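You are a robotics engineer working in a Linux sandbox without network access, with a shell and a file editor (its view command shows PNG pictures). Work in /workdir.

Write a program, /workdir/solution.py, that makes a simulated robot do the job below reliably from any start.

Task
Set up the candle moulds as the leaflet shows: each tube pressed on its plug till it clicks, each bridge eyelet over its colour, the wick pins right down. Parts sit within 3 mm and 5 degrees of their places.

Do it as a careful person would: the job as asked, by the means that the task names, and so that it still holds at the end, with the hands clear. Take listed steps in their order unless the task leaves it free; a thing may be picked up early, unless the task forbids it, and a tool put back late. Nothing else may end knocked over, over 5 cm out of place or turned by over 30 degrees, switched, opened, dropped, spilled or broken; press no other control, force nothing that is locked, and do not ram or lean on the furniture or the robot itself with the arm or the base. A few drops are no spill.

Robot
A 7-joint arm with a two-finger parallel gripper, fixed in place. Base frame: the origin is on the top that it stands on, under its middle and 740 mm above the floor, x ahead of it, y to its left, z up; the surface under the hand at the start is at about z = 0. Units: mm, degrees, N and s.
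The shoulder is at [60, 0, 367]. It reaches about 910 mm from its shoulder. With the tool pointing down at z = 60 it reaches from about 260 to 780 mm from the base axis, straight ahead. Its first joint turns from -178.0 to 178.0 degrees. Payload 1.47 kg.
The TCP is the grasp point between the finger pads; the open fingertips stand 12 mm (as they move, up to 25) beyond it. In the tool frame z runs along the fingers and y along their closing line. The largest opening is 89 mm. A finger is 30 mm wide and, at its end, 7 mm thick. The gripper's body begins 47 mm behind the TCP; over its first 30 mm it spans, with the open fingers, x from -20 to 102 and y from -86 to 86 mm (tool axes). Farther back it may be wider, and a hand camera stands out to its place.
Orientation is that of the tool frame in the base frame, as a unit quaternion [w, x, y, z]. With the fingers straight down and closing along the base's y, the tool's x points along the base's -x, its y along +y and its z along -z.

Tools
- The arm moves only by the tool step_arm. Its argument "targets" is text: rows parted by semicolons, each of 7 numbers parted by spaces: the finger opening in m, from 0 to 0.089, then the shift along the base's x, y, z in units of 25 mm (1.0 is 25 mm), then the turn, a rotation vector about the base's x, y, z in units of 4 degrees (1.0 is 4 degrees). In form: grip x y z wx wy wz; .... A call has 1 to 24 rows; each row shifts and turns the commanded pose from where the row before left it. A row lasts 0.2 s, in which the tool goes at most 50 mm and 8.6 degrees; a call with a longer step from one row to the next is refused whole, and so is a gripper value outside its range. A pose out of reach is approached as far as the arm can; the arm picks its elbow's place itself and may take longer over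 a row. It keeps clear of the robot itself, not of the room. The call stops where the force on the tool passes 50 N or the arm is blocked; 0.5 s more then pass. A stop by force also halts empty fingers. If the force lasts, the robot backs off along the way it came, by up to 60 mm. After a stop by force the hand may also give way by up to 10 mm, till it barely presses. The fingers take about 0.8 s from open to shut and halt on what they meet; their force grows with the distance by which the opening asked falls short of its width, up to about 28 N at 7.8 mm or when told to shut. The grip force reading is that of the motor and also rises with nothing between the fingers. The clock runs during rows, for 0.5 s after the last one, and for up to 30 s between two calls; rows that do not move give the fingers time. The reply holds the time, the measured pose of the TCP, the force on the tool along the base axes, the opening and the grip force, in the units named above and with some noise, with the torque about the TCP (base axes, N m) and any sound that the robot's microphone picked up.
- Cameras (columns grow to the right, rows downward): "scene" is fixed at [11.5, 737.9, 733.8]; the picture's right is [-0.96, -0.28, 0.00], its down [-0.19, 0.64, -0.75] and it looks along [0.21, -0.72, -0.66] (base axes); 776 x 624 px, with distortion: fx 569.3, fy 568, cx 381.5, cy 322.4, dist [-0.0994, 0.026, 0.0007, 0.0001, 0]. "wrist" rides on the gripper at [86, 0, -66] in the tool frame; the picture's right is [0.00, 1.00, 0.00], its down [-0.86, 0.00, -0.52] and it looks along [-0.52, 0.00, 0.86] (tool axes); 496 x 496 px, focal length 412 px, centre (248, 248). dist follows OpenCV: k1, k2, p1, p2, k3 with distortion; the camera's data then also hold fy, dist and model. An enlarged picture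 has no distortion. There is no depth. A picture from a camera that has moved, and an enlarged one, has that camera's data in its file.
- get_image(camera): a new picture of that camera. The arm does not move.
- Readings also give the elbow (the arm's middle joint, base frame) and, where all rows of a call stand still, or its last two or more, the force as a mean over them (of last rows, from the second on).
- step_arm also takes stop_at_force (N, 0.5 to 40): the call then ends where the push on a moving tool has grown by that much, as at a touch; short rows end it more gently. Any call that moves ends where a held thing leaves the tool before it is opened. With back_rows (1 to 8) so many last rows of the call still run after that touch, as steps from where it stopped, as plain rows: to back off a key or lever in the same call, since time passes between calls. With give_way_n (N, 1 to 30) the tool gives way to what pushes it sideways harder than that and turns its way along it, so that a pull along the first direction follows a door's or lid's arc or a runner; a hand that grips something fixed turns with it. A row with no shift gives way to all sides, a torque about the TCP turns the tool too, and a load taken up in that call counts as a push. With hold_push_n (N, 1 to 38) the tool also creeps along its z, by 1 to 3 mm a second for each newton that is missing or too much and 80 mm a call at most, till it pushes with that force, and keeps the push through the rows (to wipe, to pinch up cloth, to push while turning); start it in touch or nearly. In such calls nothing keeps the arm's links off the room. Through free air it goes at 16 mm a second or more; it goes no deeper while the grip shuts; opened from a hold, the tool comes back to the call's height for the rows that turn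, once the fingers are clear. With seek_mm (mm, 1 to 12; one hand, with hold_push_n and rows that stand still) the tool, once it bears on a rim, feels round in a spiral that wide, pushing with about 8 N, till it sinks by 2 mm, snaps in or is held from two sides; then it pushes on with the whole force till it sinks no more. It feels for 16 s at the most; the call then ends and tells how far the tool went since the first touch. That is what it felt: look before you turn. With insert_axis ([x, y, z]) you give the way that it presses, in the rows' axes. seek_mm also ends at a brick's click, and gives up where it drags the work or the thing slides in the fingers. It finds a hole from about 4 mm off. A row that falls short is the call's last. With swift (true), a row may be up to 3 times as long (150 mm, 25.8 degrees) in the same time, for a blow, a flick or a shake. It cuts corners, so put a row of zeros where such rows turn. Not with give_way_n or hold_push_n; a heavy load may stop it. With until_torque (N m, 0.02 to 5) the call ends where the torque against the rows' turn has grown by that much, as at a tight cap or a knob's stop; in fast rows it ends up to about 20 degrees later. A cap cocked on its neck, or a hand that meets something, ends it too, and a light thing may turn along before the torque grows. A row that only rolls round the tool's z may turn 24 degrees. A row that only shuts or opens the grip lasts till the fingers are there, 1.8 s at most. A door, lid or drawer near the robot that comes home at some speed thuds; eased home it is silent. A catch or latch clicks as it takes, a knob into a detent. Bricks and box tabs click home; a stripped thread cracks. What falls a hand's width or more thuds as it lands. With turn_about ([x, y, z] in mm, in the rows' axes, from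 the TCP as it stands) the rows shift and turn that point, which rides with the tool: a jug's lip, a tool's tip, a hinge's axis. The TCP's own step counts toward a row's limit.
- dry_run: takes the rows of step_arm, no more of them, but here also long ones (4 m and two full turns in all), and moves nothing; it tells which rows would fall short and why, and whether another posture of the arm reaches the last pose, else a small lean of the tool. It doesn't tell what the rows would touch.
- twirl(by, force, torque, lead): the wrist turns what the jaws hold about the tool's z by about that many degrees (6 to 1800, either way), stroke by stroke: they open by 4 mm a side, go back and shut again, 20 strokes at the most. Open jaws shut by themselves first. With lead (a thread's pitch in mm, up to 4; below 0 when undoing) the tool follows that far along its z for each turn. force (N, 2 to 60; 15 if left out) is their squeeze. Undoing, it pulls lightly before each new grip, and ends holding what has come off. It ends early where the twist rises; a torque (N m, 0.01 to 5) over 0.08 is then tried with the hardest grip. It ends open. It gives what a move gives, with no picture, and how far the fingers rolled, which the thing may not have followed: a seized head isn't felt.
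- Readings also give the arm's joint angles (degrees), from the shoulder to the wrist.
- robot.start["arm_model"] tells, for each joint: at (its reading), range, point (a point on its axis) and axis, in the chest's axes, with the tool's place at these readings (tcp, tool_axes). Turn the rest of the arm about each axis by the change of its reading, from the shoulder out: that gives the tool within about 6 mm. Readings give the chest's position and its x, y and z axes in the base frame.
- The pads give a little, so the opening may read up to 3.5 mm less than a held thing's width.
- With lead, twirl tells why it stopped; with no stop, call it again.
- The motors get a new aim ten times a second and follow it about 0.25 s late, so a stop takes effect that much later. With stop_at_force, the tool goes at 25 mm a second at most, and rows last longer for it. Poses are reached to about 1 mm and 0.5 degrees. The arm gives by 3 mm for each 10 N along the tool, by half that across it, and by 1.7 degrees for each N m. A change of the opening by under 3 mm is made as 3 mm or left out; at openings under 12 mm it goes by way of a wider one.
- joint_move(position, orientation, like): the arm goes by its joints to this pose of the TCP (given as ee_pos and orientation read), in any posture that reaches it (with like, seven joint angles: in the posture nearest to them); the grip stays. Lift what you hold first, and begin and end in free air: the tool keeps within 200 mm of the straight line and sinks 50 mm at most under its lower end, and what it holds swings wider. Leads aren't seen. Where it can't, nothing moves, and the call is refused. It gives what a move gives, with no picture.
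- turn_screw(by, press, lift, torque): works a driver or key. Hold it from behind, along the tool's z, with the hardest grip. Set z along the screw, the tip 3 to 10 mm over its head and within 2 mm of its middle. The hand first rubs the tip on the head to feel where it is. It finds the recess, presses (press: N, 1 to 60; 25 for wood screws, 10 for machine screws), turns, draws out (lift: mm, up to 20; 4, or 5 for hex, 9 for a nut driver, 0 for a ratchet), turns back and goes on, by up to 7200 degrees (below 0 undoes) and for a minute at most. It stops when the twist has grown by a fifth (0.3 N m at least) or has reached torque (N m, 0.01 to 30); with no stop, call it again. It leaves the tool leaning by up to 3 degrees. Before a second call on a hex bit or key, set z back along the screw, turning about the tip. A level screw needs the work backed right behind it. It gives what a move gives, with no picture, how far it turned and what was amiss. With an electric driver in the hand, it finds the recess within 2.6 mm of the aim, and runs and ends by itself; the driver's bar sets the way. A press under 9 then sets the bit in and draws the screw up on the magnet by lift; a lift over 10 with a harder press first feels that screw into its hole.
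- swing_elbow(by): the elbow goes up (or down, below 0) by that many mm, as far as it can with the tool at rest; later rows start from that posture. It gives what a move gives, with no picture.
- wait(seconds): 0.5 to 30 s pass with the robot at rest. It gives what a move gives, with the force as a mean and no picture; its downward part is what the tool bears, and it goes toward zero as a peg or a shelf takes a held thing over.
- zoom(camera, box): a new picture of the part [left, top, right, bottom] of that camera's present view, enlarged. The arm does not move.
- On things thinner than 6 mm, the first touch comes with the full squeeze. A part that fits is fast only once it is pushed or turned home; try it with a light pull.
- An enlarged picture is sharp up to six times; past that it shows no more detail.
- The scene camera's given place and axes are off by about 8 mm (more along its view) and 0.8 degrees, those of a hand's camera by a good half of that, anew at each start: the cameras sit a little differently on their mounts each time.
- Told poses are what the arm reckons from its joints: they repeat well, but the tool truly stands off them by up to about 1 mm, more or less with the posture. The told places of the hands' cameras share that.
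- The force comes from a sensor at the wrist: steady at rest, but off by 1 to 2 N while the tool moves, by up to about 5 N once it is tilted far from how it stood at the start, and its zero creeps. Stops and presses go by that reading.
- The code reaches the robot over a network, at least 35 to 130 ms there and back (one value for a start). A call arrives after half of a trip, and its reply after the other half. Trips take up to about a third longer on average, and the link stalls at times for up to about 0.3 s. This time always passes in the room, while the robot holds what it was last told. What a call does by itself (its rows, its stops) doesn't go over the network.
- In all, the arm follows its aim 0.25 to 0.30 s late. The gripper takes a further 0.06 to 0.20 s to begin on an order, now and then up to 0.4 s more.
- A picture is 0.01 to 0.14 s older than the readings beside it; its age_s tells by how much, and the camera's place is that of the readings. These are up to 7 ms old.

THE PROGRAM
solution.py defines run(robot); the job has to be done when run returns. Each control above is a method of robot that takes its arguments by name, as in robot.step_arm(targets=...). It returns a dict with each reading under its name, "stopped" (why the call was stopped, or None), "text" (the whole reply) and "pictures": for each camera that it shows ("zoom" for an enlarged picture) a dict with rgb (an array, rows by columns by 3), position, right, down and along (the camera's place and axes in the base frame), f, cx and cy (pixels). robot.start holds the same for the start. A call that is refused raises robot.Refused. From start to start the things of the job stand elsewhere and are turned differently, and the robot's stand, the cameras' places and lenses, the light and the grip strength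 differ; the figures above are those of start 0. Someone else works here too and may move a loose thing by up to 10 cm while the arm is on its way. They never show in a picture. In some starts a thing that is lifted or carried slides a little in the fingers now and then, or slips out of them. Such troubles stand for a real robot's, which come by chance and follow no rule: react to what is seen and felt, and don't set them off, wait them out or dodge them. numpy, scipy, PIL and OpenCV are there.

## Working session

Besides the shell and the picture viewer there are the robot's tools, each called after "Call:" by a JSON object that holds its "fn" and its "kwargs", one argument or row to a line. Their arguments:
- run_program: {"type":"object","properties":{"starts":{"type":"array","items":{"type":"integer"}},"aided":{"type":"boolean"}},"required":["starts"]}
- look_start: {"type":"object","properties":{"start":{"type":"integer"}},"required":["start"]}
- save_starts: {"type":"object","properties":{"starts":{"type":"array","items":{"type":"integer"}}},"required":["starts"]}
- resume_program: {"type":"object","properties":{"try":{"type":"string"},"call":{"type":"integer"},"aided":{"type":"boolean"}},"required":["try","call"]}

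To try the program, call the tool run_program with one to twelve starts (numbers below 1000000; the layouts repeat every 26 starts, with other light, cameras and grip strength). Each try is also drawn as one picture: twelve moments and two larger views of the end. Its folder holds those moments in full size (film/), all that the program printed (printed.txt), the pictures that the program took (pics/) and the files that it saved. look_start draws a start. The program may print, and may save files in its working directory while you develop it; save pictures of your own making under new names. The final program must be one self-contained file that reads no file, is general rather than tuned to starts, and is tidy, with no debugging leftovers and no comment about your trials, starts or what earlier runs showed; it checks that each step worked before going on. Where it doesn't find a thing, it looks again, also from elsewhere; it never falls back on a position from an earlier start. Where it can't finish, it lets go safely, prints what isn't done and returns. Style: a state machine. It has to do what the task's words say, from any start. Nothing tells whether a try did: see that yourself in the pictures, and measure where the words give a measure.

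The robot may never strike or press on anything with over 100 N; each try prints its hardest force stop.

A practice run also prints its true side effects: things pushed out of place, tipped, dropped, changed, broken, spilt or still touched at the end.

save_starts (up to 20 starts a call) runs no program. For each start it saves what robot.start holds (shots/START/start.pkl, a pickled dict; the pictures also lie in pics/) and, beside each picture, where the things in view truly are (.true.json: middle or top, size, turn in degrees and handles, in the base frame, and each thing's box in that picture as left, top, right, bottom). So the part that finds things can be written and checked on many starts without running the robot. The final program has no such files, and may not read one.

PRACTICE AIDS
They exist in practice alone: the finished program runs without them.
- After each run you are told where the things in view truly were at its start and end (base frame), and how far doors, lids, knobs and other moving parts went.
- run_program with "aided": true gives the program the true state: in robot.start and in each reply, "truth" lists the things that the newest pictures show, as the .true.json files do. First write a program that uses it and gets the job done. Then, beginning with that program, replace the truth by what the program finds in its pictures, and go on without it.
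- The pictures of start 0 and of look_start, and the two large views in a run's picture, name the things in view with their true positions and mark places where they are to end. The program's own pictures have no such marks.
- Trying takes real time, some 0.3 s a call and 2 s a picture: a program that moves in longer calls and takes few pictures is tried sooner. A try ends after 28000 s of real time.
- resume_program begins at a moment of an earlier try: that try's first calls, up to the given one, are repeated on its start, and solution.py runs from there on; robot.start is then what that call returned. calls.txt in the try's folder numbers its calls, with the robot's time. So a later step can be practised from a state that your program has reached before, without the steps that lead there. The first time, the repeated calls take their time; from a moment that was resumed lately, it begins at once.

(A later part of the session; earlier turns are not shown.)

```bash
cd /workdir; cat src/j_parts.py src/k_world.py
```

```text
# ---------------------------------------------------------------- finding the loose parts

def colour_mask(view, colour):
    """One where a pixel has a colour, and less where it might, as teal is dulled by the glow of the wood."""
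    if colour not in view.cache:
        _, red, blue = np.moveaxis(view.tones(0.8), -1, 0)
        masks = {"red": (red + 0.8 * blue > 0.33) & (red > 0.48),
                 "yellow": (blue + 0.9 * red < -0.38) & (blue < -0.58),
                 "teal": (0.75 * (red < -0.13) + 0.25 * (red < -0.27)) * (blue > -0.35)}
        view.cache.update({name: mask.astype(np.float32) for name, mask in masks.items()})
    return view.cache[colour]


def blobs(view, colour, smallest, largest, known):
    """The patches of a colour, not on a known solid, whose area (square mm) lies in a range: mask and middle."""
    shades = colour_mask(view, colour).copy()
    rows, columns = np.nonzero(shades)
    shades[rows, columns] *= ~hidden(known, view.eye, view.at_height(np.column_stack([columns, rows]), 0))
    gap = int(np.clip(6 * view.f / view.eye[2], 3, 25))
    for level in np.unique(shades[shades > 0]):
        mask = (shades >= level).astype(np.uint8)
        count, labels, _, middles = cv2.connectedComponentsWithStats(cv2.dilate(mask, np.ones((gap, gap))))
        sizes = np.bincount(labels.ravel(), mask.ravel())
        for i in range(1, count):
            if smallest < sizes[i] * (view.depth(view.at_height(middles[i], 30)) / view.f) ** 2 < largest:
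                yield (mask * (labels == i)).astype(np.float32), middles[i]


def painted_side(radius, low, high):
    """Points on a cylinder's side, and their outward normals times the areas they stand for."""
    angles, shares = grid(np.arange(0, 360, 10), np.linspace(0.1, 0.9, 5))
    points = radius * heading(angles) + (low + shares[:, None] * (high - low)) * EZ
    return np.stack([points, heading(angles) * 2 * np.pi * radius * (high - low) / len(angles)])


def painted_end(inner, outer, middle, normal):
    """The same for a flat ring."""
    angles, shares = grid(np.arange(0, 360, 15), np.linspace(0.15, 0.85, 4))
    points = middle + np.sqrt(inner ** 2 + shares[:, None] * (outer ** 2 - inner ** 2)) * heading(angles)
    return np.stack([points, 0 * points + normal * np.pi * (outer ** 2 - inner ** 2) / len(angles)])


def painted_drum(radius, low, high):
    return np.hstack([painted_side(radius, low, high), painted_end(0, radius, low * EZ, -EZ),
                      painted_end(0, radius, high * EZ, EZ)])


def seen_paint(paint, poses, view):
    """For each pose, the painted points, and how many square pixels each stands for."""
    points, normals = apply(poses, paint[0]), paint[1] @ np.swapaxes(poses[:, :3, :3], 1, 2)
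    return points, np.maximum(dot(normals, view.eye - points), 0) * view.f ** 2 / view.depth(points).clip(1) ** 3


def evidence(shape, at, views, blockers, tolerance):
    """The number of a shape's edge points that lie near a seen edge, less a price for each that should."""
    total = 0.0
    for view in views:
        scan = Scan(view, shape, at, 4 * tolerance, blockers)
        if scan.count:
            total += (scan.support(tolerance * scan.per_mm / scan.step)[:, HALF_SCAN] - 0.35).sum()
    return total


def grasps(width, tilts, anchors, insets, offsets, face, wanted):
    """Tool poses in a part's frame that close along its y axis, and a cost for each.

    An anchor on the part lies on the pad, at an inset from its tip and an offset from its middle.
    face holds points at which the pads can touch; the wanted number of them should lie on the pad.
    """
    tip = finger_reach(width)
    tools = np.array([pose(anchor) @ turn(EY, 180 + tilt) @ pose((offset, 0, inset - tip))
                      for tilt, anchor, inset, offset in itertools.product(tilts, anchors, insets, offsets)])
    local = apply(inverse(tools), face)
    touching = ((np.abs(local[..., 0]) < 13.5) & (local[..., 2] < tip) & (local[..., 2] > tip - 30)).sum(1)
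    costs = (2 * np.maximum(1, wanted / touching.clip(1)) ** 2 + np.abs(local.mean(1)[:, 0]) / 6
             + angle_between(z_axis(tools), -EZ).clip(0, 30) / 10)
    return tools[touching > 0.5 * wanted], costs[touching > 0.5 * wanted]


def axis_points(low, high):
    return np.arange(low + 0.25, high, 0.5)[:, None] * EZ


class Part:
    """A loose part that is round about its z axis.

    home is its place in the stand's frame. On its way there it may first touch at the height entry above it,
    and it is in once it is no higher than slack; drops are the heights from which it may be let go.
    sway is how far a guess at its tilt may be off, and touch the force with which it is set down.
    """

    spins = np.arange(0, 360, 15.0)
    sway, touch, drops = 5.0, 5.0, (0.0,)

    def __init__(self, name, colour, shape, paints, width, length, home):
        self.name, self.colour, self.shape, self.paints = name, colour, shape, paints
        self.width, self.length, self.home = width, length, pose(home)
        self.outline = np.vstack([solid.outline() for solid in shape.solids])

    def middle(self, at):
        return origin(at) + z_axis(at) * self.length / 2

    def apart(self, a, b):
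        """How far two poses differ: the shift of the middle and the turn."""
        return np.array([norm(self.middle(a) - self.middle(b)), angle_between(z_axis(a), z_axis(b))])

    def resting(self, axes):
        """Poses with these z axes, centred over the origin, that touch the floor at height zero."""
        poses = np.array([along((0, 0, 0), axis) @ pose((0, 0, -self.length / 2)) for axis in axes])
        return shifted(poses, -apply(poses, self.outline)[..., 2].min(1)[:, None] * EZ)

    def lying(self, step):
        return self.resting(heading(np.arange(0, 360, step)))

    def rests(self):
        """The ways in which it may be found."""
        return np.concatenate([self.resting([EZ, -EZ]), self.lying(7.5)])

    def parkings(self):
        """The ways in which it can be set aside, the better first."""
        return [self.resting([EZ]), self.lying(45)]

    def colour_share(self, poses, views, blockers=()):
        """For each pose, how much of what should be coloured is; a half where none of it shows."""
        right, total = np.full(len(poses), 4.0), 8.0
        for view, (colour, paint) in itertools.product(views, self.paints.items()):
            points, areas = seen_paint(paint, poses, view)
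            areas = areas * view.shows(points, blockers) / view.f ** 2 * 1e5
            right = right + dot(areas, sample(colour_mask(view, colour), view.project(points)))
            total = total + areas.sum(1)
        return right / total

    def covering(self, view, mask, middle, floor):
        """Resting poses whose coloured faces would cover a blob."""
        paint, = self.paints.values()
        poses = shifted(self.rests(), floor * EZ + view.at_height(middle, floor + 20) * [1, 1, 0])
        for _ in range(2):
            points, areas = seen_paint(paint, poses, view)
            centres = (points * areas[..., None]).sum(1) / areas.sum(1)[:, None].clip(1e-6)
            poses = shifted(poses, view.at_height(middle, centres[:, 2]) - centres)
        points, areas = seen_paint(paint, poses, view)
        areas = areas * view.shows(points)
        both = dot(areas, sample(mask, view.project(points)))
        overlaps = both / (areas.sum(1) + mask.sum() - both)
        return poses[overlaps > max(0.25, 0.6 * overlaps.max())]

    def patches(self, view, world):
        """The blobs in a view that may belong to it."""
        colour, = self.paints
        return blobs(view, colour, self.width, 3 * self.width ** 2, world.coloured(colour, self.name))

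    def guesses(self, views, world):
        return [at for view in views for mask, middle in self.patches(view, world)
                for floor in world.floors(view, middle) for at in self.covering(view, mask, middle, floor)]

    def fit(self, at, views, shift, tilt, blockers=(), reaches=(6.0, 2.5)):
        frame = pose(self.middle(at), at[:3, :3])
        return fit(self.shape, at, views, [shift] * 3 + [tilt, tilt, 0], frame, blockers, reaches)

    def confirm(self, at, views, shift, tilt, blockers):
        """The pose near a guess at which the views show it; None where they do not."""
        fits = [self.fit(at, views, shift, tilt, blockers)]
        if fits[0][1] < 0.8:
            fits.append(self.fit(at, views, shift + 2.5, 1.5 * tilt, blockers, (12, 6, 2.5)))
        at, agreement = max(fits, key=lambda found: found[1])
        coloured = self.colour_share(at[None], views, blockers)[0]
        return at if (agreement > 0.58 and coloured > 0.3) or (agreement > 0.73 and coloured > 0.1) else None

    def recognise(self, views, world):
        """The pose that the views bear out best; None where there is none."""
        blockers, poses = world.solids([self.name]), np.array(self.guesses(views, world))
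        if len(poses) == 0:
            return None
        shares = self.colour_share(poses, views, blockers)
        poses = poses[[i for i in np.argsort(-shares)[:140] if shares[i] > 0.2]]
        tried = []
        for at in sorted(poses, key=lambda at: -evidence(self.shape, at, views, blockers, 1.5)):
            if len(tried) < 7 and all((self.apart(at, other) > (6, 4 * self.sway)).any() for other in tried):
                tried.append(at)
        found = [at for at in (self.confirm(at, views, 3.5, self.sway, blockers) for at in tried) if at is not None]
        return max(found, key=lambda at: evidence(self.shape, at, views, blockers, 0.4), default=None)


class Plug(Part):
    sway, entry, slack, hover = 8.0, STAND_TOP - SEAT_FLOOR, 2.8, 40.0

    def __init__(self, colour):
        radius = TUBE_RADIUS[colour] + 1.5
        super().__init__(f"{colour} plug", colour, PLUG[colour], {colour: painted_drum(radius - 0.5, 0, 18)},
                         2 * radius, PLUG_HEIGHT, (SEAT_X[colour], 0, SEAT_FLOOR))
        self.grasps = grasps(self.width, np.arange(-165, 181, 15), [10.4 * EZ], (3.5, 6.5), (-9, 0, 9),
                             axis_points(0, FLANGE_TOP), 14)

    def rests(self):
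        leaning = [EZ + 0.42 * side for side in heading(np.arange(0, 360, 45))]
        return np.concatenate([self.resting([EZ, -EZ] + leaning), self.lying(22.5)])


class Tube(Part):
    entry, slack, hover = PLUG_HEIGHT - FLANGE_TOP, 4.0, 40.0

    def __init__(self, colour):
        radius = TUBE_RADIUS[colour]
        super().__init__(f"{colour} tube", colour, TUBE[colour], {colour: painted_side(radius + 0.3, *BAND)},
                         2 * radius, TUBE_LENGTH, (SEAT_X[colour], 0, SEAT_FLOOR + FLANGE_TOP))
        self.grasps = grasps(self.width, np.arange(-165, 181, 15), [z * EZ for z in (25, 35, 45, 55)], (4.5, 9, 14),
                             [0], axis_points(0, TUBE_LENGTH), 52)

    def may_roll_off(self, at, board):
        """Whether it lies on the board so near the edge that it would go over if it rolled a little."""
        at = inverse(board) @ at
        roll = (0.2 * self.width + 4) * unit(np.cross(EZ, z_axis(at)))
        over = (np.abs(self.middle(at) + [roll, -roll])[:, :2] > TUBE_BOARD.solids[0].half[:2]).any()
        return abs(at[2, 2]) < 0.07 and self.middle(at)[2] > self.width / 2 + BOARD_TOP / 2 and over


class Pin(Part):
    sway, touch, drops = 3.0, 4.0, (0.0, 7.0, 14.0)
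    entry, slack, hover = PIN_NECK, 8.0, PIN_NECK + 22

    def __init__(self, colour):
        tip = POST_SHOULDER + BRIDGE_THICKNESS - PIN_NECK
        super().__init__(f"pin for the {colour} mould", colour, PIN, {}, 15.0, PIN_LENGTH, (SEAT_X[colour], 0, tip))
        self.grasps = grasps(self.width, np.arange(-75, 76, 15), [101 * EZ], (3, 6), (-9, 0, 9),
                             axis_points(94.5, 107.5), 22)

    def lying(self, step):
        return self.resting(heading(np.arange(0, 360, step)) + 0.063 * EZ)

    def guesses(self, views, world):
        return []

    def parkings(self):
        return [self.lying(45)]


class Bridge(Part):
    """The one part that is not round: its x axis runs from the red eyelet to the teal one."""

    spins = np.zeros(1)
    entry, slack, hover = POST_TOP - POST_SHOULDER, 3.5, 40.0

    def __init__(self):
        paints = {c: painted_end(4.6, 7.2, np.array([SEAT_X[c], 0, BRIDGE_THICKNESS]), EZ) for c in COLOURS}
        super().__init__("bridge", None, BRIDGE, paints, 20.0, BRIDGE_THICKNESS, (0, 0, POST_SHOULDER))
        x, z = grid(np.arange(-129, 130, 2), np.arange(1, 10, 2))
        tools, costs = grasps(self.width, np.arange(-45, 46, 15), [(x, 0, 5) for x in range(-96, 97, 12)],
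                              (3.5, 7), [0], np.column_stack([x, 0 * x, z]), 50)
        self.grasps = np.concatenate([tools, turn(EZ, 180) @ tools]), np.tile(costs, 2)

    def apart(self, a, b):
        return np.array([norm(self.middle(a) - self.middle(b)), norm(rotation_between(a, b))])

    def parkings(self):
        return [turn(EZ, np.arange(0, 360, 30))]

    def patches(self, view, world):
        return [blob for c in COLOURS for blob in blobs(view, c, 25, 400, world.coloured(c, self.name))]

    def guesses(self, views, world):
        """Level poses that put two eyelets on blobs of their colours."""
        spots = [(SEAT_X[c], view.at_height(middle, floor + BRIDGE_THICKNESS)) for view in views for c in COLOURS
                 for _, middle in blobs(view, c, 25, 400, world.coloured(c, self.name))
                 for floor in (0, BOARD_TOP, REST_TOP, STAND_TOP, HOLDER_TOP, POST_SHOULDER - 3, POST_TOP)]
        return [flat(*(a - BRIDGE_THICKNESS * EZ), bearing(b - a)) @ pose((-x_a, 0, 0))
                for (x_a, a), (x_b, b) in itertools.permutations(spots, 2)
                if x_a < x_b and abs(a[2] - b[2]) < 1 and abs(norm(b - a) - (x_b - x_a)) < 5]

    def fit(self, at, views, shift, tilt, blockers=(), reaches=(6.0, 2.5)):
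        frame = pose(self.middle(at), at[:3, :3])
        return fit(self.shape, at, views, [shift] * 3 + [tilt, tilt / 4, tilt / 4], frame, blockers, reaches)


# ---------------------------------------------------------------- what is known of the table

FURNITURE = {"stand": STAND, "tube board": TUBE_BOARD, "pin board": PIN_BOARD, "leaflet": LEAFLET}
UNSEEN_PARTS = box((-1500, 1500), (-1500, 1500), (0, 125))


class World:
    """Where the things are, by name, as last seen."""

    def __init__(self):
        self.shapes, self.poses = {}, {}
        self.clutter = [box((-1500, 1500), (-1500, 1500), (0, 300))]
        self.bare_spots = np.zeros((0, 3))

    def put(self, name, shape, at):
        """Notes a thing's pose; None stands for unknown."""
        self.shapes[name], self.poses[name] = shape, at
        if at is None:
            self.forget(name)

    def forget(self, name):
        self.poses.pop(name, None)

    def solids_of(self, names, grow=0.0):
        return [solid.placed(at, grow) for name, at in self.poses.items() if name in names
                for solid in self.shapes[name].solids]

    def solids(self, without=()):
        return self.solids_of(set(self.poses) - set(without))

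    def obstacles(self, without=()):
        """The things' solids, with room round the leaflet, and the clutter."""
        return self.solids((*without, "leaflet")) + self.solids_of(["leaflet"], 8.0) + self.clutter

    def coloured(self, colour, without):
        """The solids of the known things that may show a colour."""
        likely = {name for name in self.poses if name.split()[0] in (colour, "leaflet", "bridge")}
        return self.solids_of(likely - {without}, 2.0)

    def floors(self, view, pixel):
        """The heights of the level faces on which a thing seen at a pixel may rest."""
        slabs = [self.shapes[name].solids[0].placed(self.poses[name]) for name in ("stand", "tube board", "pin board")]
        tops = [(slab, slab.frame[2, 3] + slab.half[2]) for slab in slabs + ROBOT_BASE[:1]]
        return [0.0] + [z for slab, z in tops if slab.distance(view.at_height(pixel, z + 25)) < 55]

    def refit(self, name, views):
        """Measures a piece of furniture anew, wherever the views show it; tells whether they do."""
        shape, before, blockers = self.shapes[name], self.poses[name], self.solids([name])

        def fit_near(guess):
            guess = min(guess @ turn(EZ, [0, 180]), key=lambda way: norm(rotation_between(way, before)))
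            return fit(shape, guess, views, (6, 6, 0, 0, 0, 2), blockers=blockers, reaches=(14, 6, 2.5))

        fits = [fit_near(before)]
        if fits[0][1] < 0.72:
            fits += [fit_near(guess) for guess, _ in search_level(LAYERS[shape], views, 2)]
        at, agreement = max(fits, key=lambda found: evidence(shape, found[0], views, blockers, 0.5))
        if agreement > 0.48:
            self.poses[name] = at
        return agreement > 0.48

    def wall(self):
        """Bounds the hand's way past the end of the work, where nothing has been looked at."""
        board = self.poses["pin board"]
        side = np.sign(dot(origin(board) - origin(self.poses["stand"]), board[:3, 0]))
        return box((side * 300, side * 900), (-900, 900), (0, 1500)).placed(board)


def camera_poses(eyes, target, rolls):
    """Tool poses that point the camera from each eye at the target, rolled about its line of sight."""
    ahead = unit(target - eyes)
    right = unit(np.cross(ahead, EX))
    cameras = pose(eyes, np.stack([right, np.cross(ahead, right), ahead], -1))
    return (cameras[:, None] @ turn(EZ, rolls) @ inverse(CAMERA_IN_TOOL)).reshape(-1, 4, 4)


def viewpoints(space, joints_now, eyes, points, blockers, eye_costs=0.0, earlier=()):
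    """A few postures that show most of the points from one of the eyes, unlike the earlier camera poses."""
    rolls, target = np.arange(0, 360, 20.0), points.mean(0)
    tools = camera_poses(eyes, target, rolls)
    cameras = tools @ CAMERA_IN_TOOL
    unseen = hidden(ROBOT_BASE + blockers, eyes[:, None], points)
    local = apply(inverse(cameras), points)
    slopes = local[..., :2] / local[..., 2:]
    unseen = (np.repeat(unseen, len(rolls), 0) | (np.abs(slopes).max(-1) > 0.57)
              | ((slopes[..., 1] > 0.18) & (np.abs(slopes[..., 0]) > 0.3)))
    joints, costs = space.rate(tools)
    costs += 25 * unseen.mean(1) + np.repeat(eye_costs + np.zeros(len(eyes)), len(rolls))
    costs += crowding(space.hand_gaps(tools) / 3) + np.nan_to_num(norm(joints - joints_now)) / 150
    for camera in earlier:
        costs += np.maximum(0, 50 - angle_between(z_axis(cameras), z_axis(camera))) / 4
        costs += np.maximum(0, 45 - angle_between(cameras[:, 2, :3], camera[2, :3])) / 8
    return spread_out(joints[[i for i in np.argsort(costs)[:60] if np.isfinite(costs[i])]], 35)[:3]


def well_shown(point, views):
    return sum(view.shows(point[None], border=60)[0] and norm(point - view.eye) < 620 for view in views) > 1


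def patch(at, half_x, half_y, z):
    """Points spread over a level rectangle."""
    x, y = grid(np.linspace(-half_x, half_x, 5), np.linspace(-half_y, half_y, 5))
    return apply(at, np.column_stack([x, y, np.full(len(x), z)]))
```

```bash
cd /workdir; cat src/l_plan.py; sed -n 1,200p src/m_job.py
```

```text
# ---------------------------------------------------------------- choosing how to take and place a part

BACK_OFF, PICK_ROOM, RELEASE_ROOM = 70.0, 16.0, 11.0
Plan = collections.namedtuple("Plan", "cost grasp goals parking")


def offset(tools, rise=0.0, back=0.0):
    """Tool poses raised, and drawn back along the fingers."""
    return shifted(tools, rise * EZ) @ pose((0, 0, -back))


class Planner:
    """Rates tool poses by the room round the hand and by the arm's posture, and shuns those that failed."""

    def __init__(self, world):
        self.world, self.failed = world, []

    def rate(self, tools, stages):
        """stages lists what must be free near each pose: a space, with the tool's rise and its way back."""
        costs = np.where(z_axis(tools)[..., 2] < -0.05, 0.0, np.inf)
        for space, rise, back in stages:
            live = np.isfinite(costs)
            costs[live] = np.maximum(costs[live], crowding(space.hand_gaps(offset(tools[live], rise, back))))
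        live = np.isfinite(costs)
        if live.any():
            space, rise, back = stages[-1]
            costs[live] += space.rate(offset(tools[live], rise, back), tools[live])[1]
        costs += (angle_between(z_axis(tools), -EZ) / 35) ** 2
        for tool in self.failed:
            change = norm(origin(tools) - origin(tool)) / 40 + norm(tools[..., :3, :3] - tool[:3, :3]).max(-1) / 0.6
            costs += 15 * np.exp(-change ** 2)
        return costs

    def taking(self, part, tools):
        shut = Space(self.world.obstacles([part.name]), part.width)
        wide = Space(self.world.obstacles(), part.width + PICK_ROOM)
        return self.rate(tools, [(shut, 0, 0)] + [(wide, 0, back) for back in (0, 20, 45, BACK_OFF)])

    def placing(self, part, goals, holds):
        """The cost of putting a part at each goal with each hold; a goal counts the worse the higher it is."""
        solids = self.world.obstacles([part.name])
        shut, wide = Space(solids, part.width), Space(solids, part.width + RELEASE_ROOM)
        goals = goals.reshape(-1, *[1] * (holds.ndim - 2), 4, 4)
        stages = [(shut, 0, 0)] + [(wide, 0, back) for back in (0, 25, 55)]
        stages += [(shut, share * part.hover, 0) for share in (0.5, 1)]
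        return self.rate(goals @ holds, stages) + goals[..., 2, 3] - goals[..., 2, 3].min()

    def grasp(self, part, goals):
        """The cost of the best way to bring a part to one of some poses, and the grasp, in the part's frame."""
        holds, costs = part.grasps
        spun = turn(EZ, part.spins)[:, None] @ holds
        taking = self.taking(part, self.world.poses[part.name] @ spun)
        costs = costs + taking.min(0)
        best = np.argsort(costs)[:max(24, 480 // len(goals))]
        best = best[np.isfinite(costs[best])]
        if len(best) == 0:
            return np.inf, None
        totals = costs[best] + self.placing(part, goals, spun[:, best]).min((0, 1))
        at, found = self.world.poses[part.name], (np.inf, None)
        for total, hold in zip(np.sort(totals)[:20], best[np.argsort(totals)]):
            if total + 2 < found[0]:
                grasp = spun[taking[:, hold].argmin(), hold]
                found = min(found, (total + self.way_out(part, at, at @ grasp)[0], grasp), key=lambda pair: pair[0])
        return found

    def place(self, part, held, goals, tool_now):
        """The best of some poses, spun about the part's axis, for a part as it is held; None where none will do."""
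        spins = turn(EZ, part.spins)
        poses = goals[:, None] @ spins
        turning = norm((poses @ inverse(held))[..., :3, :3] - tool_now[:3, :3]).max(-1)
        costs = self.placing(part, goals, spins @ inverse(held)) + np.minimum(1.5, 4 * turning)
        return poses[np.unravel_index(costs.argmin(), costs.shape)] if np.isfinite(costs.min()) else None

    def press(self, part, opening):
        """The tool pose that lays the fingertips on top of a part."""
        tilts = np.arange(-45, 46, 15)
        top = self.world.poses[part.name] @ pose(part.length * EZ)
        holds = turn(EY, 180 + tilts) @ pose(np.outer(np.sign(tilts), 11 * EX) - finger_reach(opening) * EZ)
        tools = pose(origin(top)) @ turn(EZ, part.spins)[:, None] @ holds
        space = Space(self.world.obstacles([part.name]), opening)
        costs = self.rate(tools, [(space, rise, 0) for rise in (-2, 15, 40)]) + np.abs(tilts) / 2
        if not np.isfinite(costs.min()):
            raise Trouble(f"the {part.name} cannot be reached for pressing")
        return tools[np.unravel_index(costs.argmin(), costs.shape)]

    def way_out(self, part, at, tool):
        """The cost and the shifts of lifting a part clear, going sideways first where something hangs over it."""
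        others, outline = self.world.solids([part.name]), apply(at, part.outline)
        clear = [rise for rise in (45, 60, 105) if gaps(outline + rise * EZ, 0 * outline[:, 0], others).min() > 8]
        rise = min(clear, default=45)
        space = Space(self.world.obstacles([part.name]), part.width, apply(inverse(tool), outline))
        at_start = space.hand_gaps(offset(tool[None], 4))[0]

        def cost(way):
            corners = np.cumsum(way, 0)
            path = np.vstack([np.linspace(a, b, int(norm(b - a) / 6) + 2) for a, b in zip([4 * EZ, *corners], corners)])
            squeeze = ((at_start.clip(None, 12) - space.hand_gaps(shifted(tool, path))) / at_start.clip(3, 12)).max()
            return 30 * max(squeeze, 0) ** 2 + (norm(np.array(way)).sum() - rise) / 30

        ways = [[rise * EZ]]
        if cost(ways[0]) > 2:
            ways += [[7 * EZ, length * side, (rise - 7) * EZ] for length in (15, 30, 50, 80, 120)
                     for side in heading(np.arange(0, 360, 22.5))]
        ends = shifted(tool, np.array([np.sum(way, 0) for way in ways]))
        costs = [cost(way) for way in ways] + space.rate(np.broadcast_to(tool, ends.shape), ends)[1].clip(0, 60) / 3
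        return costs.min(), ways[costs.argmin()]

    def spots(self, part, room, near):
        """A few bare places on the table with some room round them."""
        spots = self.world.bare_spots
        free = np.min([solid.distance(spots + 10 * EZ) for solid in self.world.obstacles([part.name]) + ROBOT_BASE], 0)
        costs = np.abs(norm(spots - SHOULDER * EX) - 400) / 2 + norm(spots - near) / 2 - free.clip(0, room + 60)
        return spread_out(spots[[i for i in np.argsort(costs) if free[i] > room][:80]], 70)[:3]


# ---------------------------------------------------------------- the job

SURVEY_BEARINGS = (-85, -42, 0, 42, 85)
MOST_STEPS, MOST_SETBACKS, MOST_SEARCHES = 600, 8, 3
DETOUR_COST = 20.0


class Job:
    """A state machine: each state is a method that does one thing, checks it and returns the next state."""

    def __init__(self, robot):
        self.arm, self.world = Arm(robot), World()
        self.planner = Planner(self.world)
        self.plugs, self.tubes, self.pins = ({c: kind(c) for c in COLOURS} for kind in (Plug, Tube, Pin))
        self.bridge = Bridge()
        self.steps = [list(self.plugs.values()), list(self.tubes.values()), [self.bridge], list(self.pins.values())]
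        self.parts = list(itertools.chain(*self.steps))
        self.done, self.clicked, self.set_aside, self.doubted = set(), set(), set(), set()
        self.last_seen, self.setbacks, self.searches = {}, collections.Counter(), collections.Counter()
        self.part = self.grasp = self.held = self.goals = self.goal = self.target = None
        self.ready = self.parking = self.inspected = False
        self.fumbles = 0

    def run(self):
        state = self.survey
        for _ in range(MOST_STEPS):
            try:
                state = state()
            except (Trouble, ValueError) as trouble:
                state = self.recover(trouble)
            if state is None:
                break
        self.finish()

    # ------------------------------------------------------------ moving

    def space(self):
        if self.held is None:
            return Space(self.world.obstacles(), self.arm.grip)
        return Space(self.world.obstacles(), self.part.width, apply(self.held, self.part.outline))

    def go(self, joints):
        """Brings the arm to a posture: straight out of a narrow place, across by the joints, and straight in."""
        arm = self.arm
        across, step = (arm.travel, 25.0) if self.held is None else (arm.convey, GENTLE_STEP)
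        first, *stops = self.space().route(arm.joints, joints)
        if first is not arm.joints:
            arm.glide(shifted(arm.aim, origin(tool_pose(first)) - origin(tool_pose(arm.joints))), step)
        for stop in stops:
            across(stop)
        if stops[-1] is not joints:
            arm.glide(tool_pose(joints), step)
        arm.rest(1.0)

    def go_near(self, target, rise=0.0, back=0.0):
        """Brings the tool to a pose from which it can go straight to a target."""
        arm, space, tool = self.arm, self.space(), offset(target, rise, back)
        self.target = target
        near = norm(origin(tool) - origin(arm.tool)) < 45 and norm(rotation_between(arm.tool, tool)) < 20
        if not (near and space.is_straight(arm.tool, tool) and joint_margin(follow(arm.joints, target)) > 3):
            joints, cost = space.rate(tool[None], target[None])
            if not np.isfinite(cost[0]):
                raise Trouble("a pose is out of the arm's reach")
            self.go(joints[0])
        arm.settle(tool)

    def go_to_any(self, choices):
        """Goes to the first of some postures that the arm gets to; tells whether there was one."""
        for joints in choices:
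            with contextlib.suppress(Trouble):
                self.go(joints)
                return True
        return False

    def withdraw(self):
        """Draws the hand up, clear of whatever may lie round it."""
        ways = [origin(tool_pose(way)) for _, way in self.space().ways_out(self.arm.joints)]
        self.arm.shift(min(ways, key=lambda place: max(0, 200 - place[2])) - ways[0], step=GENTLE_STEP)

    # ------------------------------------------------------------ looking

    def tour(self, points, distances, earlier=()):
        """Sharp views of some points from different sides."""
        views = list(earlier)
        lean, side, farther = grid((15, 27, 38), np.arange(0, 360, 20), (1.0, 1.3))
        directions = heading(side) * np.sin(np.radians(lean))[:, None] + np.cos(np.radians(lean))[:, None] * EZ
        for distance in distances:
            eyes = points.mean(0) + distance * farther[:, None] * directions
            if self.go_to_any(viewpoints(self.space(), self.arm.joints, eyes, points, self.world.solids_of(["leaflet"]),
                                         (38 - lean) / 8 + (farther - 1) * 8, [view.pose for view in views])):
                views.append(self.arm.look_sharp())
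                views[-1].screens += self.load()
        return views

    def look_round(self):
        """Turns the camera, from high up, to one part of the table after another."""
        foot = SHOULDER * EX
        for side in SURVEY_BEARINGS[::-1] if self.arm.joints[0] > 0 else SURVEY_BEARINGS:
            eyes = foot + np.array([[440], [500]]) * heading(0.27 * side) + 620 * EZ
            points = patch(pose(foot) @ turn(EZ, side) @ pose(430 * EX), 220, 220, 0)
            if self.go_to_any(viewpoints(self.space(), self.arm.joints, eyes, points, [])):
                yield side

    def load(self):
        """The solids of the part in the fingers."""
        if self.held is None:
            return []
        return [solid.placed(self.arm.tool @ self.held, 1.0) for solid in self.part.shape.solids]

    def note(self, part, at):
        self.world.put(part.name, part.shape, at)
        self.last_seen[part], self.searches[part] = part.middle(at), 0

    def missing(self):
        return [part for part in self.parts if part.name not in self.world.poses]

    def loose(self):
        """The parts that lie at a known place and are still to be put home."""
        return [part for part in self.parts if part.name in self.world.poses and part not in self.done]

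    def find(self, parts, views):
        """Notes those of some parts that two of the views show from near."""
        for part in parts:
            at = part.recognise(views, self.world)
            if at is not None:
                self.last_seen[part] = part.middle(at)
                if well_shown(part.middle(at), views):
                    self.note(part, at)

    def see(self, part, *guesses):
        """Looks from where the hand is whether a part lies near one of some poses, and notes where."""
        view = self.arm.look_at(apply(np.array(guesses), part.outline), 8)
        for guess in guesses:
            at = part.confirm(guess, [view], 1.4, 2.5, self.world.solids([part.name]))
            if at is not None:
                self.note(part, at)
                return True
        return False

    def expect(self, part, *guesses):
        if not self.see(part, *guesses):
            self.world.forget(part.name)
            raise Trouble(f"the {part.name} is not where it should be")

    def stand_is_unmoved(self):
        at, blockers = self.world.poses["stand"], self.world.solids(["stand"]) + self.load()
        seen, agreement = fit(STAND, at, [self.arm.look()], (2, 2, 0.5, 0, 0, 0.6), blockers=blockers)
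        return agreement > 0.45 and norm(origin(seen @ self.part.home) - origin(at @ self.part.home)) < 2.5

    # ------------------------------------------------------------ where the parts belong

    def home(self, part):
        """A part's place: a tube's is on its plug and a pin's under its eyelet, as those were last seen."""
        at = self.world.poses["stand"] @ part.home
        if isinstance(part, Tube):
            guide = self.world.poses[self.plugs[part.colour].name] @ pose(PLUG_HEIGHT * EZ)
        elif isinstance(part, Pin):
            guide = self.world.poses[self.bridge.name] @ pose((SEAT_X[part.colour], 0, BRIDGE_THICKNESS))
        else:
            return at
        return shifted(at, (origin(guide) - origin(at)) * [1, 1, 0])

    def is_home(self, part):
        return (part.apart(self.world.poses[part.name], self.world.poses["stand"] @ part.home) < (3.5, 4.5)).all()

    def is_covered(self, part):
        """Whether a later step has put something on it."""
        if isinstance(part, Plug):
            return self.tubes[part.colour] in self.done
        later = {Tube: [self.bridge], Bridge: self.pins.values(), Pin: []}[type(part)]
        return not self.done.isdisjoint(later)

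    def parkings(self, part, near):
        """Sets of poses in which a part could be set aside, the better sets first."""
        for rests in part.parkings():
            spots = self.planner.spots(part, norm(apply(rests, part.outline)[..., :2]).max() + 20, near)
            if spots:
                yield shifted(rests[None], np.array(spots)[:, None]).reshape(-1, 4, 4)

    def plan_home(self, part):
        goals = shifted(self.home(part), np.outer(part.drops, EZ))
        return Plan(*self.planner.grasp(part, goals), goals, False)

    def plan_aside(self, part):
        for goals in self.parkings(part, self.last_seen[part]):
            plan = Plan(*self.planner.grasp(part, goals), goals, True)
            if np.isfinite(plan.cost):
                return plan
        return Plan(np.inf, None, None, True)

    def begin(self, part, plan):
        self.part, (_, self.grasp, self.goals, self.parking) = part, plan
        return self.reach

    # ------------------------------------------------------------ states: finding things

    def survey(self):
        """Finds the stand, the two boards, the leaflet and whatever else is in the way."""
```

```bash
cd /workdir; sed -n 200,560p src/m_job.py; cat dev/tr.py dev/ed.py
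```

```text
        """Finds the stand, the two boards, the leaflet and whatever else is in the way."""
        self.arm.shift(max(0, 420 - self.arm.tool[2, 3]) * EZ, step=40)
        views = [self.arm.look() for _ in self.look_round()]
        if not views:
            raise Trouble("there is no place to look from")
        found = find_furniture(views)
        for name, shape in FURNITURE.items():
            self.world.put(name, shape, found[shape][0])
        self.world.clutter = find_clutter(views) + [self.world.wall(), UNSEEN_PARTS]
        self.world.bare_spots = find_bare_table(views)
        return self.calibrate

    def calibrate(self):
        """Measures the stand, and how the camera sits on the hand."""
        points, views = patch(self.world.poses["stand"], 125, 35, 40), []
        for distances in ((310, 310, 310, 250), (330, 270)):
            views = self.tour(points, distances, views)
            found = fit_stand(self.world.poses["stand"], views)
            if found is not None:
                self.arm.mount, self.world.poses["stand"] = found
                self.arm.calibrated = True
                return self.take_stock
        raise Trouble("the stand was not seen well")

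    def take_stock(self):
        """Finds the parts on and round the two boards."""
        views = self.tour(patch(self.world.poses["pin board"], 125, 45, 40), (340, 340))
        self.world.refit("pin board", views)
        self.find_pins(views)
        self.find([self.bridge], views)
        views = self.tour(patch(self.world.poses["tube board"], 105, 125, 25), (360, 360, 360))
        self.world.refit("tube board", views)
        self.find([*self.plugs.values(), *self.tubes.values()], views)
        self.world.clutter.remove(UNSEEN_PARTS)
        self.ready = True
        return self.choose

    def find_pins(self, views):
        """Looks into the holders, with the pin board either way round."""
        def in_holders(board):
            holders = [solid.placed(board) for solid in PIN_BOARD.solids]
            found = {pin: pin.confirm(board @ pose((x, y, BOARD_TOP)), views, 1.5, 2, holders)
                     for pin, (x, y) in zip(self.pins.values(), HOLDERS)}
            return board, {pin: at for pin, at in found.items() if at is not None}

        boards = self.world.poses["pin board"] @ turn(EZ, [0, 180])
        self.world.poses["pin board"], found = max(map(in_holders, boards), key=lambda trial: len(trial[1]))
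        for pin, at in found.items():
            self.note(pin, at)

    def hiding_places(self, part):
        """Where a part was last seen, then wherever a view from high up hints at it, then round about."""
        board = "tube board" if isinstance(part, (Plug, Tube)) else "pin board"
        start = self.last_seen.get(part, origin(self.world.poses[board]))
        yield start
        hints = []
        for _ in self.look_round():
            view = self.arm.look_sharp()
            hints += [view.at_height(middle, 25) for _, middle in part.patches(view, self.world)]
        hints = sorted(hints, key=lambda place: norm(place - start))
        yield from spread_out(hints, 70)[:4]
        if self.searches[part] > 1 or not hints:
            yield from start + 170 * heading(np.arange(0, 360, 72) + 25 * self.searches[part])

    def search(self):
        """Looks for a part that is not where it should be, and takes in what else has changed there."""
        part, world = self.part, self.world
        self.searches[part] += 1
        self.withdraw()
        self.arm.set_grip(WIDE_OPEN)
        for place in self.hiding_places(part):
            views = self.tour(patch(pose(place * [1, 1, 0]), 100, 100, 25), (360, 360, 360))
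            for name in ("tube board", "pin board"):
                if well_shown(origin(world.poses[name]), views):
                    world.refit(name, views)
            for other in self.loose():
                if well_shown(self.last_seen[other], views):
                    world.put(other.name, other.shape, other.confirm(world.poses[other.name], views, 2.5, 3,
                                                                     world.solids([other.name])))
            self.find(self.missing(), views)
            if part.name in world.poses:
                break
        return self.choose

    def inspect(self):
        """Looks the stand over, and takes up again whatever on it is not as it was left."""
        world, before = self.world, self.world.poses["stand"]
        if self.held is None:
            self.arm.set_grip(WIDE_OPEN)
        views = self.tour(patch(before, 125, 30, 70), (320, 320, 320))
        if not world.refit("stand", views):
            raise Trouble("the stand was not found")
        for part in self.done:
            world.poses[part.name] = world.poses["stand"] @ inverse(before) @ world.poses[part.name]
        self.doubted.clear()
        for part in [part for part in self.parts[::-1] if part in self.done]:
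            if isinstance(part, Plug) and self.is_covered(part):
                continue
            at = part.confirm(world.poses[part.name], views, 1.5, 2, world.solids([part.name]))
            if at is not None:
                self.note(part, at)
            if at is None or not self.is_home(part):
                self.doubted.add(part)
                if self.held is None and not self.is_covered(part):
                    self.done.remove(part)
                    world.put(part.name, part.shape, at)
        self.inspected = True
        if self.held is None:
            return self.choose
        self.goals = shifted(self.home(self.part), np.outer(self.part.drops, EZ))
        return self.carry

    # ------------------------------------------------------------ states: moving a part

    def choose(self):
        """Takes up the easiest part of the first step that is not done."""
        self.target = None
        step = next((step for step in self.steps if not self.done.issuperset(step)), None)
        if step is None:
            return None if self.inspected else self.inspect
        at_hand = [part for part in step if part in self.loose()]
        for part in self.missing():
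            if self.searches[part] < (MOST_SEARCHES if part in step and not at_hand else 1):
                self.part = part
                return self.search
        for part in at_hand:
            if self.is_home(part):
                self.part = part
                return self.finish_part
        for tube in self.tubes.values():
            if tube in self.loose() and tube not in self.set_aside and tube.may_roll_off(
                    self.world.poses[tube.name], self.world.poses["tube board"]):
                plan = self.plan_aside(tube)
                if np.isfinite(plan.cost):
                    return self.begin(tube, plan)
        return self.choose_way(at_hand) if at_hand else None

    def choose_way(self, parts):
        """Plans to take a part straight home, or by way of a place where it can be taken better."""
        plans = {part: self.plan_home(part) for part in parts}
        part = min(parts, key=lambda part: plans[part].cost - 10 * (part is self.part))
        direct = plans[part]
        if direct.cost > DETOUR_COST + 10 and (part not in self.set_aside or np.isinf(direct.cost)):
            for other in sorted(parts, key=lambda other: other is not part):
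                detour = self.plan_aside(other)
                if detour.cost + DETOUR_COST < direct.cost:
                    return self.begin(other, detour)
        if np.isinf(direct.cost):
            self.part = part
            self.world.forget(part.name)
            raise Trouble(f"the {part.name} cannot be taken where it lies")
        return self.begin(part, direct)

    def reach(self):
        """Brings the open hand near the part, and makes sure that it and its neighbours still lie there."""
        part, poses = self.part, self.world.poses
        at = poses[part.name]
        cost = self.planner.taking(part, (at @ self.grasp)[None])[0]
        self.go_near(at @ self.grasp, back=BACK_OFF)
        self.arm.set_grip(part.width + PICK_ROOM)
        self.expect(part, at)
        for tube in self.tubes.values():
            if tube is not part and tube in self.loose() and norm(self.last_seen[tube] - self.last_seen[part]) < 110:
                self.see(tube, poses[tube.name])
        changed = self.planner.taking(part, (poses[part.name] @ self.grasp)[None])[0] > cost + 6
        return self.choose if changed or (part.apart(at, poses[part.name]) > (5, 6)).any() else self.take

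    def take(self):
        """Grips the part and lifts it clear."""
        arm, part, at = self.arm, self.part, self.world.poses[self.part.name]
        tool = at @ self.grasp
        arm.settle(offset(tool, back=BACK_OFF))
        self.world.forget(part.name)
        self.clicked.discard(part)
        self.inspected, self.fumbles, arm.sounds = False, 0, ""
        if not arm.line(offset(arm.aim, back=-BACK_OFF), step=5, stop_at_force=5):
            raise Trouble(f"the hand met something on its way to the {part.name}")
        arm.settle(tool)
        arm.set_grip(part.width - 4.5)
        if not arm.holds(part.width):
            raise Trouble(f"the fingers did not get the {part.name}")
        self.held = inverse(arm.tool) @ at
        for shift in self.planner.way_out(part, at, arm.tool)[1]:
            arm.glide(shifted(arm.aim, shift), LIFT_STEP)
        return self.carry

    def carry(self):
        """Brings the part over its place."""
        part = self.part
        self.goal = self.planner.place(part, self.held, self.goals, self.arm.tool)
        if self.goal is None:
            return self.choose_other_place
        self.go_near(self.goal @ inverse(self.held), rise=part.hover)
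        return self.aim if self.parking or self.inspected or self.stand_is_unmoved() else self.inspect

    def choose_other_place(self):
        """Finds a place to set aside a part that cannot be put home as it is held."""
        for goals in self.parkings(self.part, origin(self.arm.tool)):
            if self.planner.place(self.part, self.held, goals, self.arm.tool) is not None:
                self.goals, self.parking = goals, True
                return self.carry
        raise Trouble(f"there is no place to set the {self.part.name} down")

    def aim(self):
        """Measures how the part sits in the fingers."""
        arm, part = self.arm, self.part
        at = arm.tool @ self.held
        views, pads = [arm.look_at(apply(at, part.outline), 10)], offset(arm.tool, back=8 - finger_reach(part.width))
        for spread, reaches in (((2, 0.4, 2, 0.7, 3, 0.5), (5, 2.5)), ((6, 0.4, 6, 0.7, 14, 0.5), (18, 8, 2.5))):
            seen, agreement = fit(part.shape, at, views, spread, pads, reaches=reaches)
            if agreement > 0.58:
                self.held = inverse(arm.tool) @ seen
                if (part.apart(at, seen) < (4, 5)).all():
                    return self.put
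                self.target = None
                raise Trouble(f"the {part.name} has slid in the fingers")
        if self.parking:
            return self.put
        raise Trouble(f"the {part.name} was not seen well in the fingers")

    def put(self):
        """Lowers the part till it touches, and feels round for its seat where it touches too early."""
        arm, part = self.arm, self.part
        tool = self.goal @ inverse(self.held)
        entry, slack, turns = (6, 8, []) if self.parking else (part.entry, part.slack, [0, 180, 90, 270])
        arm.settle(offset(tool, part.hover))
        for miss in [0 * EX, *(1.6 * heading(np.array(turns) + 45 * self.fumbles))]:
            arm.settle(offset(shifted(tool, miss), entry + 4))
            arm.shift(-(entry + 7) * EZ, step=1.5 if entry < 50 else 3, stop_at_force=part.touch)
            if not arm.holds(part.width):
                raise Trouble(f"the {part.name} slipped out")
            if arm.tool[2, 3] - tool[2, 3] < slack:
                return self.let_go
        raise Trouble(f"the {part.name} did not go in")

    def let_go(self):
        """Opens the fingers, draws back and looks where the part stands."""
        arm, part = self.arm, self.part
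        at, self.held = arm.tool @ self.held, None
        self.note(part, at)
        arm.set_grip(part.width + RELEASE_ROOM)
        arm.glide(offset(arm.aim, back=55), step=10)
        if self.parking:
            self.set_aside.add(part)
            self.expect(part, self.goal, at)
            return self.choose
        self.expect(part, self.home(part), at)
        if not self.is_home(part):
            raise Trouble(f"the {part.name} is not quite in its place")
        return self.finish_part

    def finish_part(self):
        """Presses a tube on till it clicks and a pin right down."""
        part = self.part
        if isinstance(part, Tube):
            if part not in self.clicked:
                self.press(part.width - 8, (24, 39))
            if part not in self.clicked and self.height(part) > 0.5:
                raise Trouble(f"the {part.name} did not click")
        elif isinstance(part, Pin) and self.height(part) > 1.2:
            self.press(0, (8,))
        if not self.is_home(part):
            raise Trouble(f"the {part.name} is not quite in its place")
        self.done.add(part)
        return self.choose

    def height(self, part):
        return self.world.poses[part.name][2, 3] - part.home[2, 3]

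    def press(self, opening, forces):
        """Presses on top of the part with the fingertips, harder and harder till it clicks, and looks at it."""
        arm, part = self.arm, self.part
        tool = self.planner.press(part, opening)
        self.inspected, arm.sounds = False, ""
        arm.set_grip(opening)
        self.go_near(tool, rise=25)
        arm.settle(offset(tool, 5))
        start = arm.aim
        for force in forces:
            arm.line(offset(start, -12 - 0.4 * force), step=1.5, stop_at_force=force)
            arm.line(start)
            if "snap" in arm.sounds:
                self.clicked.add(part)
                break
        arm.shift(35 * EZ)
        self.expect(part, self.home(part), self.world.poses[part.name])

    # ------------------------------------------------------------ states: trouble, and ending

    def recover(self, trouble):
        """Goes on after a step that did not work, unless that keeps happening."""
        print(f"Setback: {trouble}")
        self.setbacks[self.part] += 1
        if self.setbacks[self.part] > (MOST_SETBACKS if self.ready else 2):
            return None
        return self.get_free if self.ready else self.survey

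    def get_free(self):
        """Draws the hand back from where a step stopped, and tries that step another way."""
        arm, part = self.arm, self.part
        arm.rest(0.5)
        arm.aim = arm.tool
        dropped = self.held is not None and not arm.holds(part.width)
        if self.target is not None and not dropped:
            self.planner.failed.append(self.target)
        self.target = None
        if dropped:
            self.last_seen[part], self.held = part.middle(arm.tool @ self.held), None
        if self.held is not None:
            self.fumbles += 1
            self.back_off(rise=np.clip(self.goals[0, 2, 3] + part.hover - (arm.tool @ self.held)[2, 3], 8, 120))
            return self.carry if self.fumbles < 3 else self.choose_other_place
        if 0 < arm.grip < part.width:
            arm.set_grip(max(arm.opening, part.width) + RELEASE_ROOM)
        self.back_off(back=50)
        if dropped and self.done:
            self.withdraw()
            return self.inspect
        return self.choose

    def back_off(self, rise=0.0, back=0.0):
        """Moves the tool up or back along the fingers, as far as that is free."""
        for share in (1, 0.5, 0.25):
            tool = offset(self.arm.aim, share * rise, share * back)
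            if self.space().is_straight(self.arm.aim, tool):
                self.arm.line(tool, step=8, stop_at_force=12)
                break

    def finish(self):
        """Sets down whatever is still held, leaves the hand clear and tells how far the job got."""
        arm = self.arm
        with contextlib.suppress(Trouble):
            if self.held is not None:
                if arm.holds(self.part.width):
                    arm.shift(-arm.tool[2, 3] * EZ, step=4, stop_at_force=4)
                self.held = None
                arm.set_grip(self.part.width + RELEASE_ROOM)
                self.back_off(back=55)
            self.withdraw()
        undone = [part.name for part in self.parts if part not in self.done]
        doubted = [part.name for part in self.parts if part in self.done & self.doubted]
        print(f"Not done: {', '.join(undone)}." if undone else "The candle moulds are set up.")
        if doubted:
            print(f"Not seen in place at the last look: {', '.join(doubted)}.")


def run(robot):
    Job(robot).run()
"""python dev/tr.py run [filter] : trace merged with unexpected true motions"""
import sys; sys.path.insert(0,'/workdir/dev')
from rp import *
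import re
def moves(log):
    last={}; out=[]; run={}
    for i,(n,k,r) in enumerate(log):
        if 'ee_pos' in r: ee=np.array(r['ee_pos']); g=r['grasp_force']
        for t in r.get('truth',[]):
            if not re.search('mould|bridge|board|leaflet',t['name']): continue
            c=np.array(t['centre']); p=last.get(t['name'])
            if p is not None and np.linalg.norm(c-p[0])>2.5 and not (p[1] or (g>8 and np.linalg.norm(c-ee)<(140 if 'bridge' in t['name'] else 60))):
                out.append((i,f"    ~{i} {t['name'][:12]} {p[0].astype(int).tolist()}->{c.astype(int).tolist()} tilt {t['tilt']} hand {np.linalg.norm(p[0]-ee):.0f} ({p[2]})"))
            if p is None or np.linalg.norm(c-p[0])>2.5 or p[1]: last[t['name']]=[c,g>8 and np.linalg.norm(c-ee)<(140 if 'bridge' in t['name'] else 60),i]
            else: p[2]=i
    return out
if __name__=='__main__':
    for run in sys.argv[1].split(','):
        L=[(int(re.match(r'\s*!?(\d+)',l).group(1)) if re.match(r'\s*!?(\d+)',l) else None,l.rstrip()) for l in open(folder(run)+'/trace.txt')]
        k=0
        for j,(n,l) in enumerate(L):
            k=n if n is not None else k; L[j]=(k,l)
        try: M=moves(getlog(run))
        except FileNotFoundError: M=[]
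        print('==',run)
        for n,l in sorted(L+M,key=lambda x:x[0]):
            if len(sys.argv)>2 and sys.argv[2]=='all' or re.search(r'TROUBLE|~|^ *!(?!\d+ heard snap F)(?!\d+ heard snap$)|search|park|other|FINAL|^end|Error|File|inspect|(?<!\]) \[0\.[0-6]\d d|missing \[.+\]',l): print(l[:190])
def sub(f,a,b):
    f='/workdir/'+f; s=open(f).read(); assert s.count(a)==1,(f,a,s.count(a)); open(f,'w').write(s.replace(a,b))
def between(f,a,b,new):
    f='/workdir/'+f; s=open(f).read(); i=s.index(a); j=s.index(b,i) if b else len(s); open(f,'w').write(s[:i]+new+s[j:])
```

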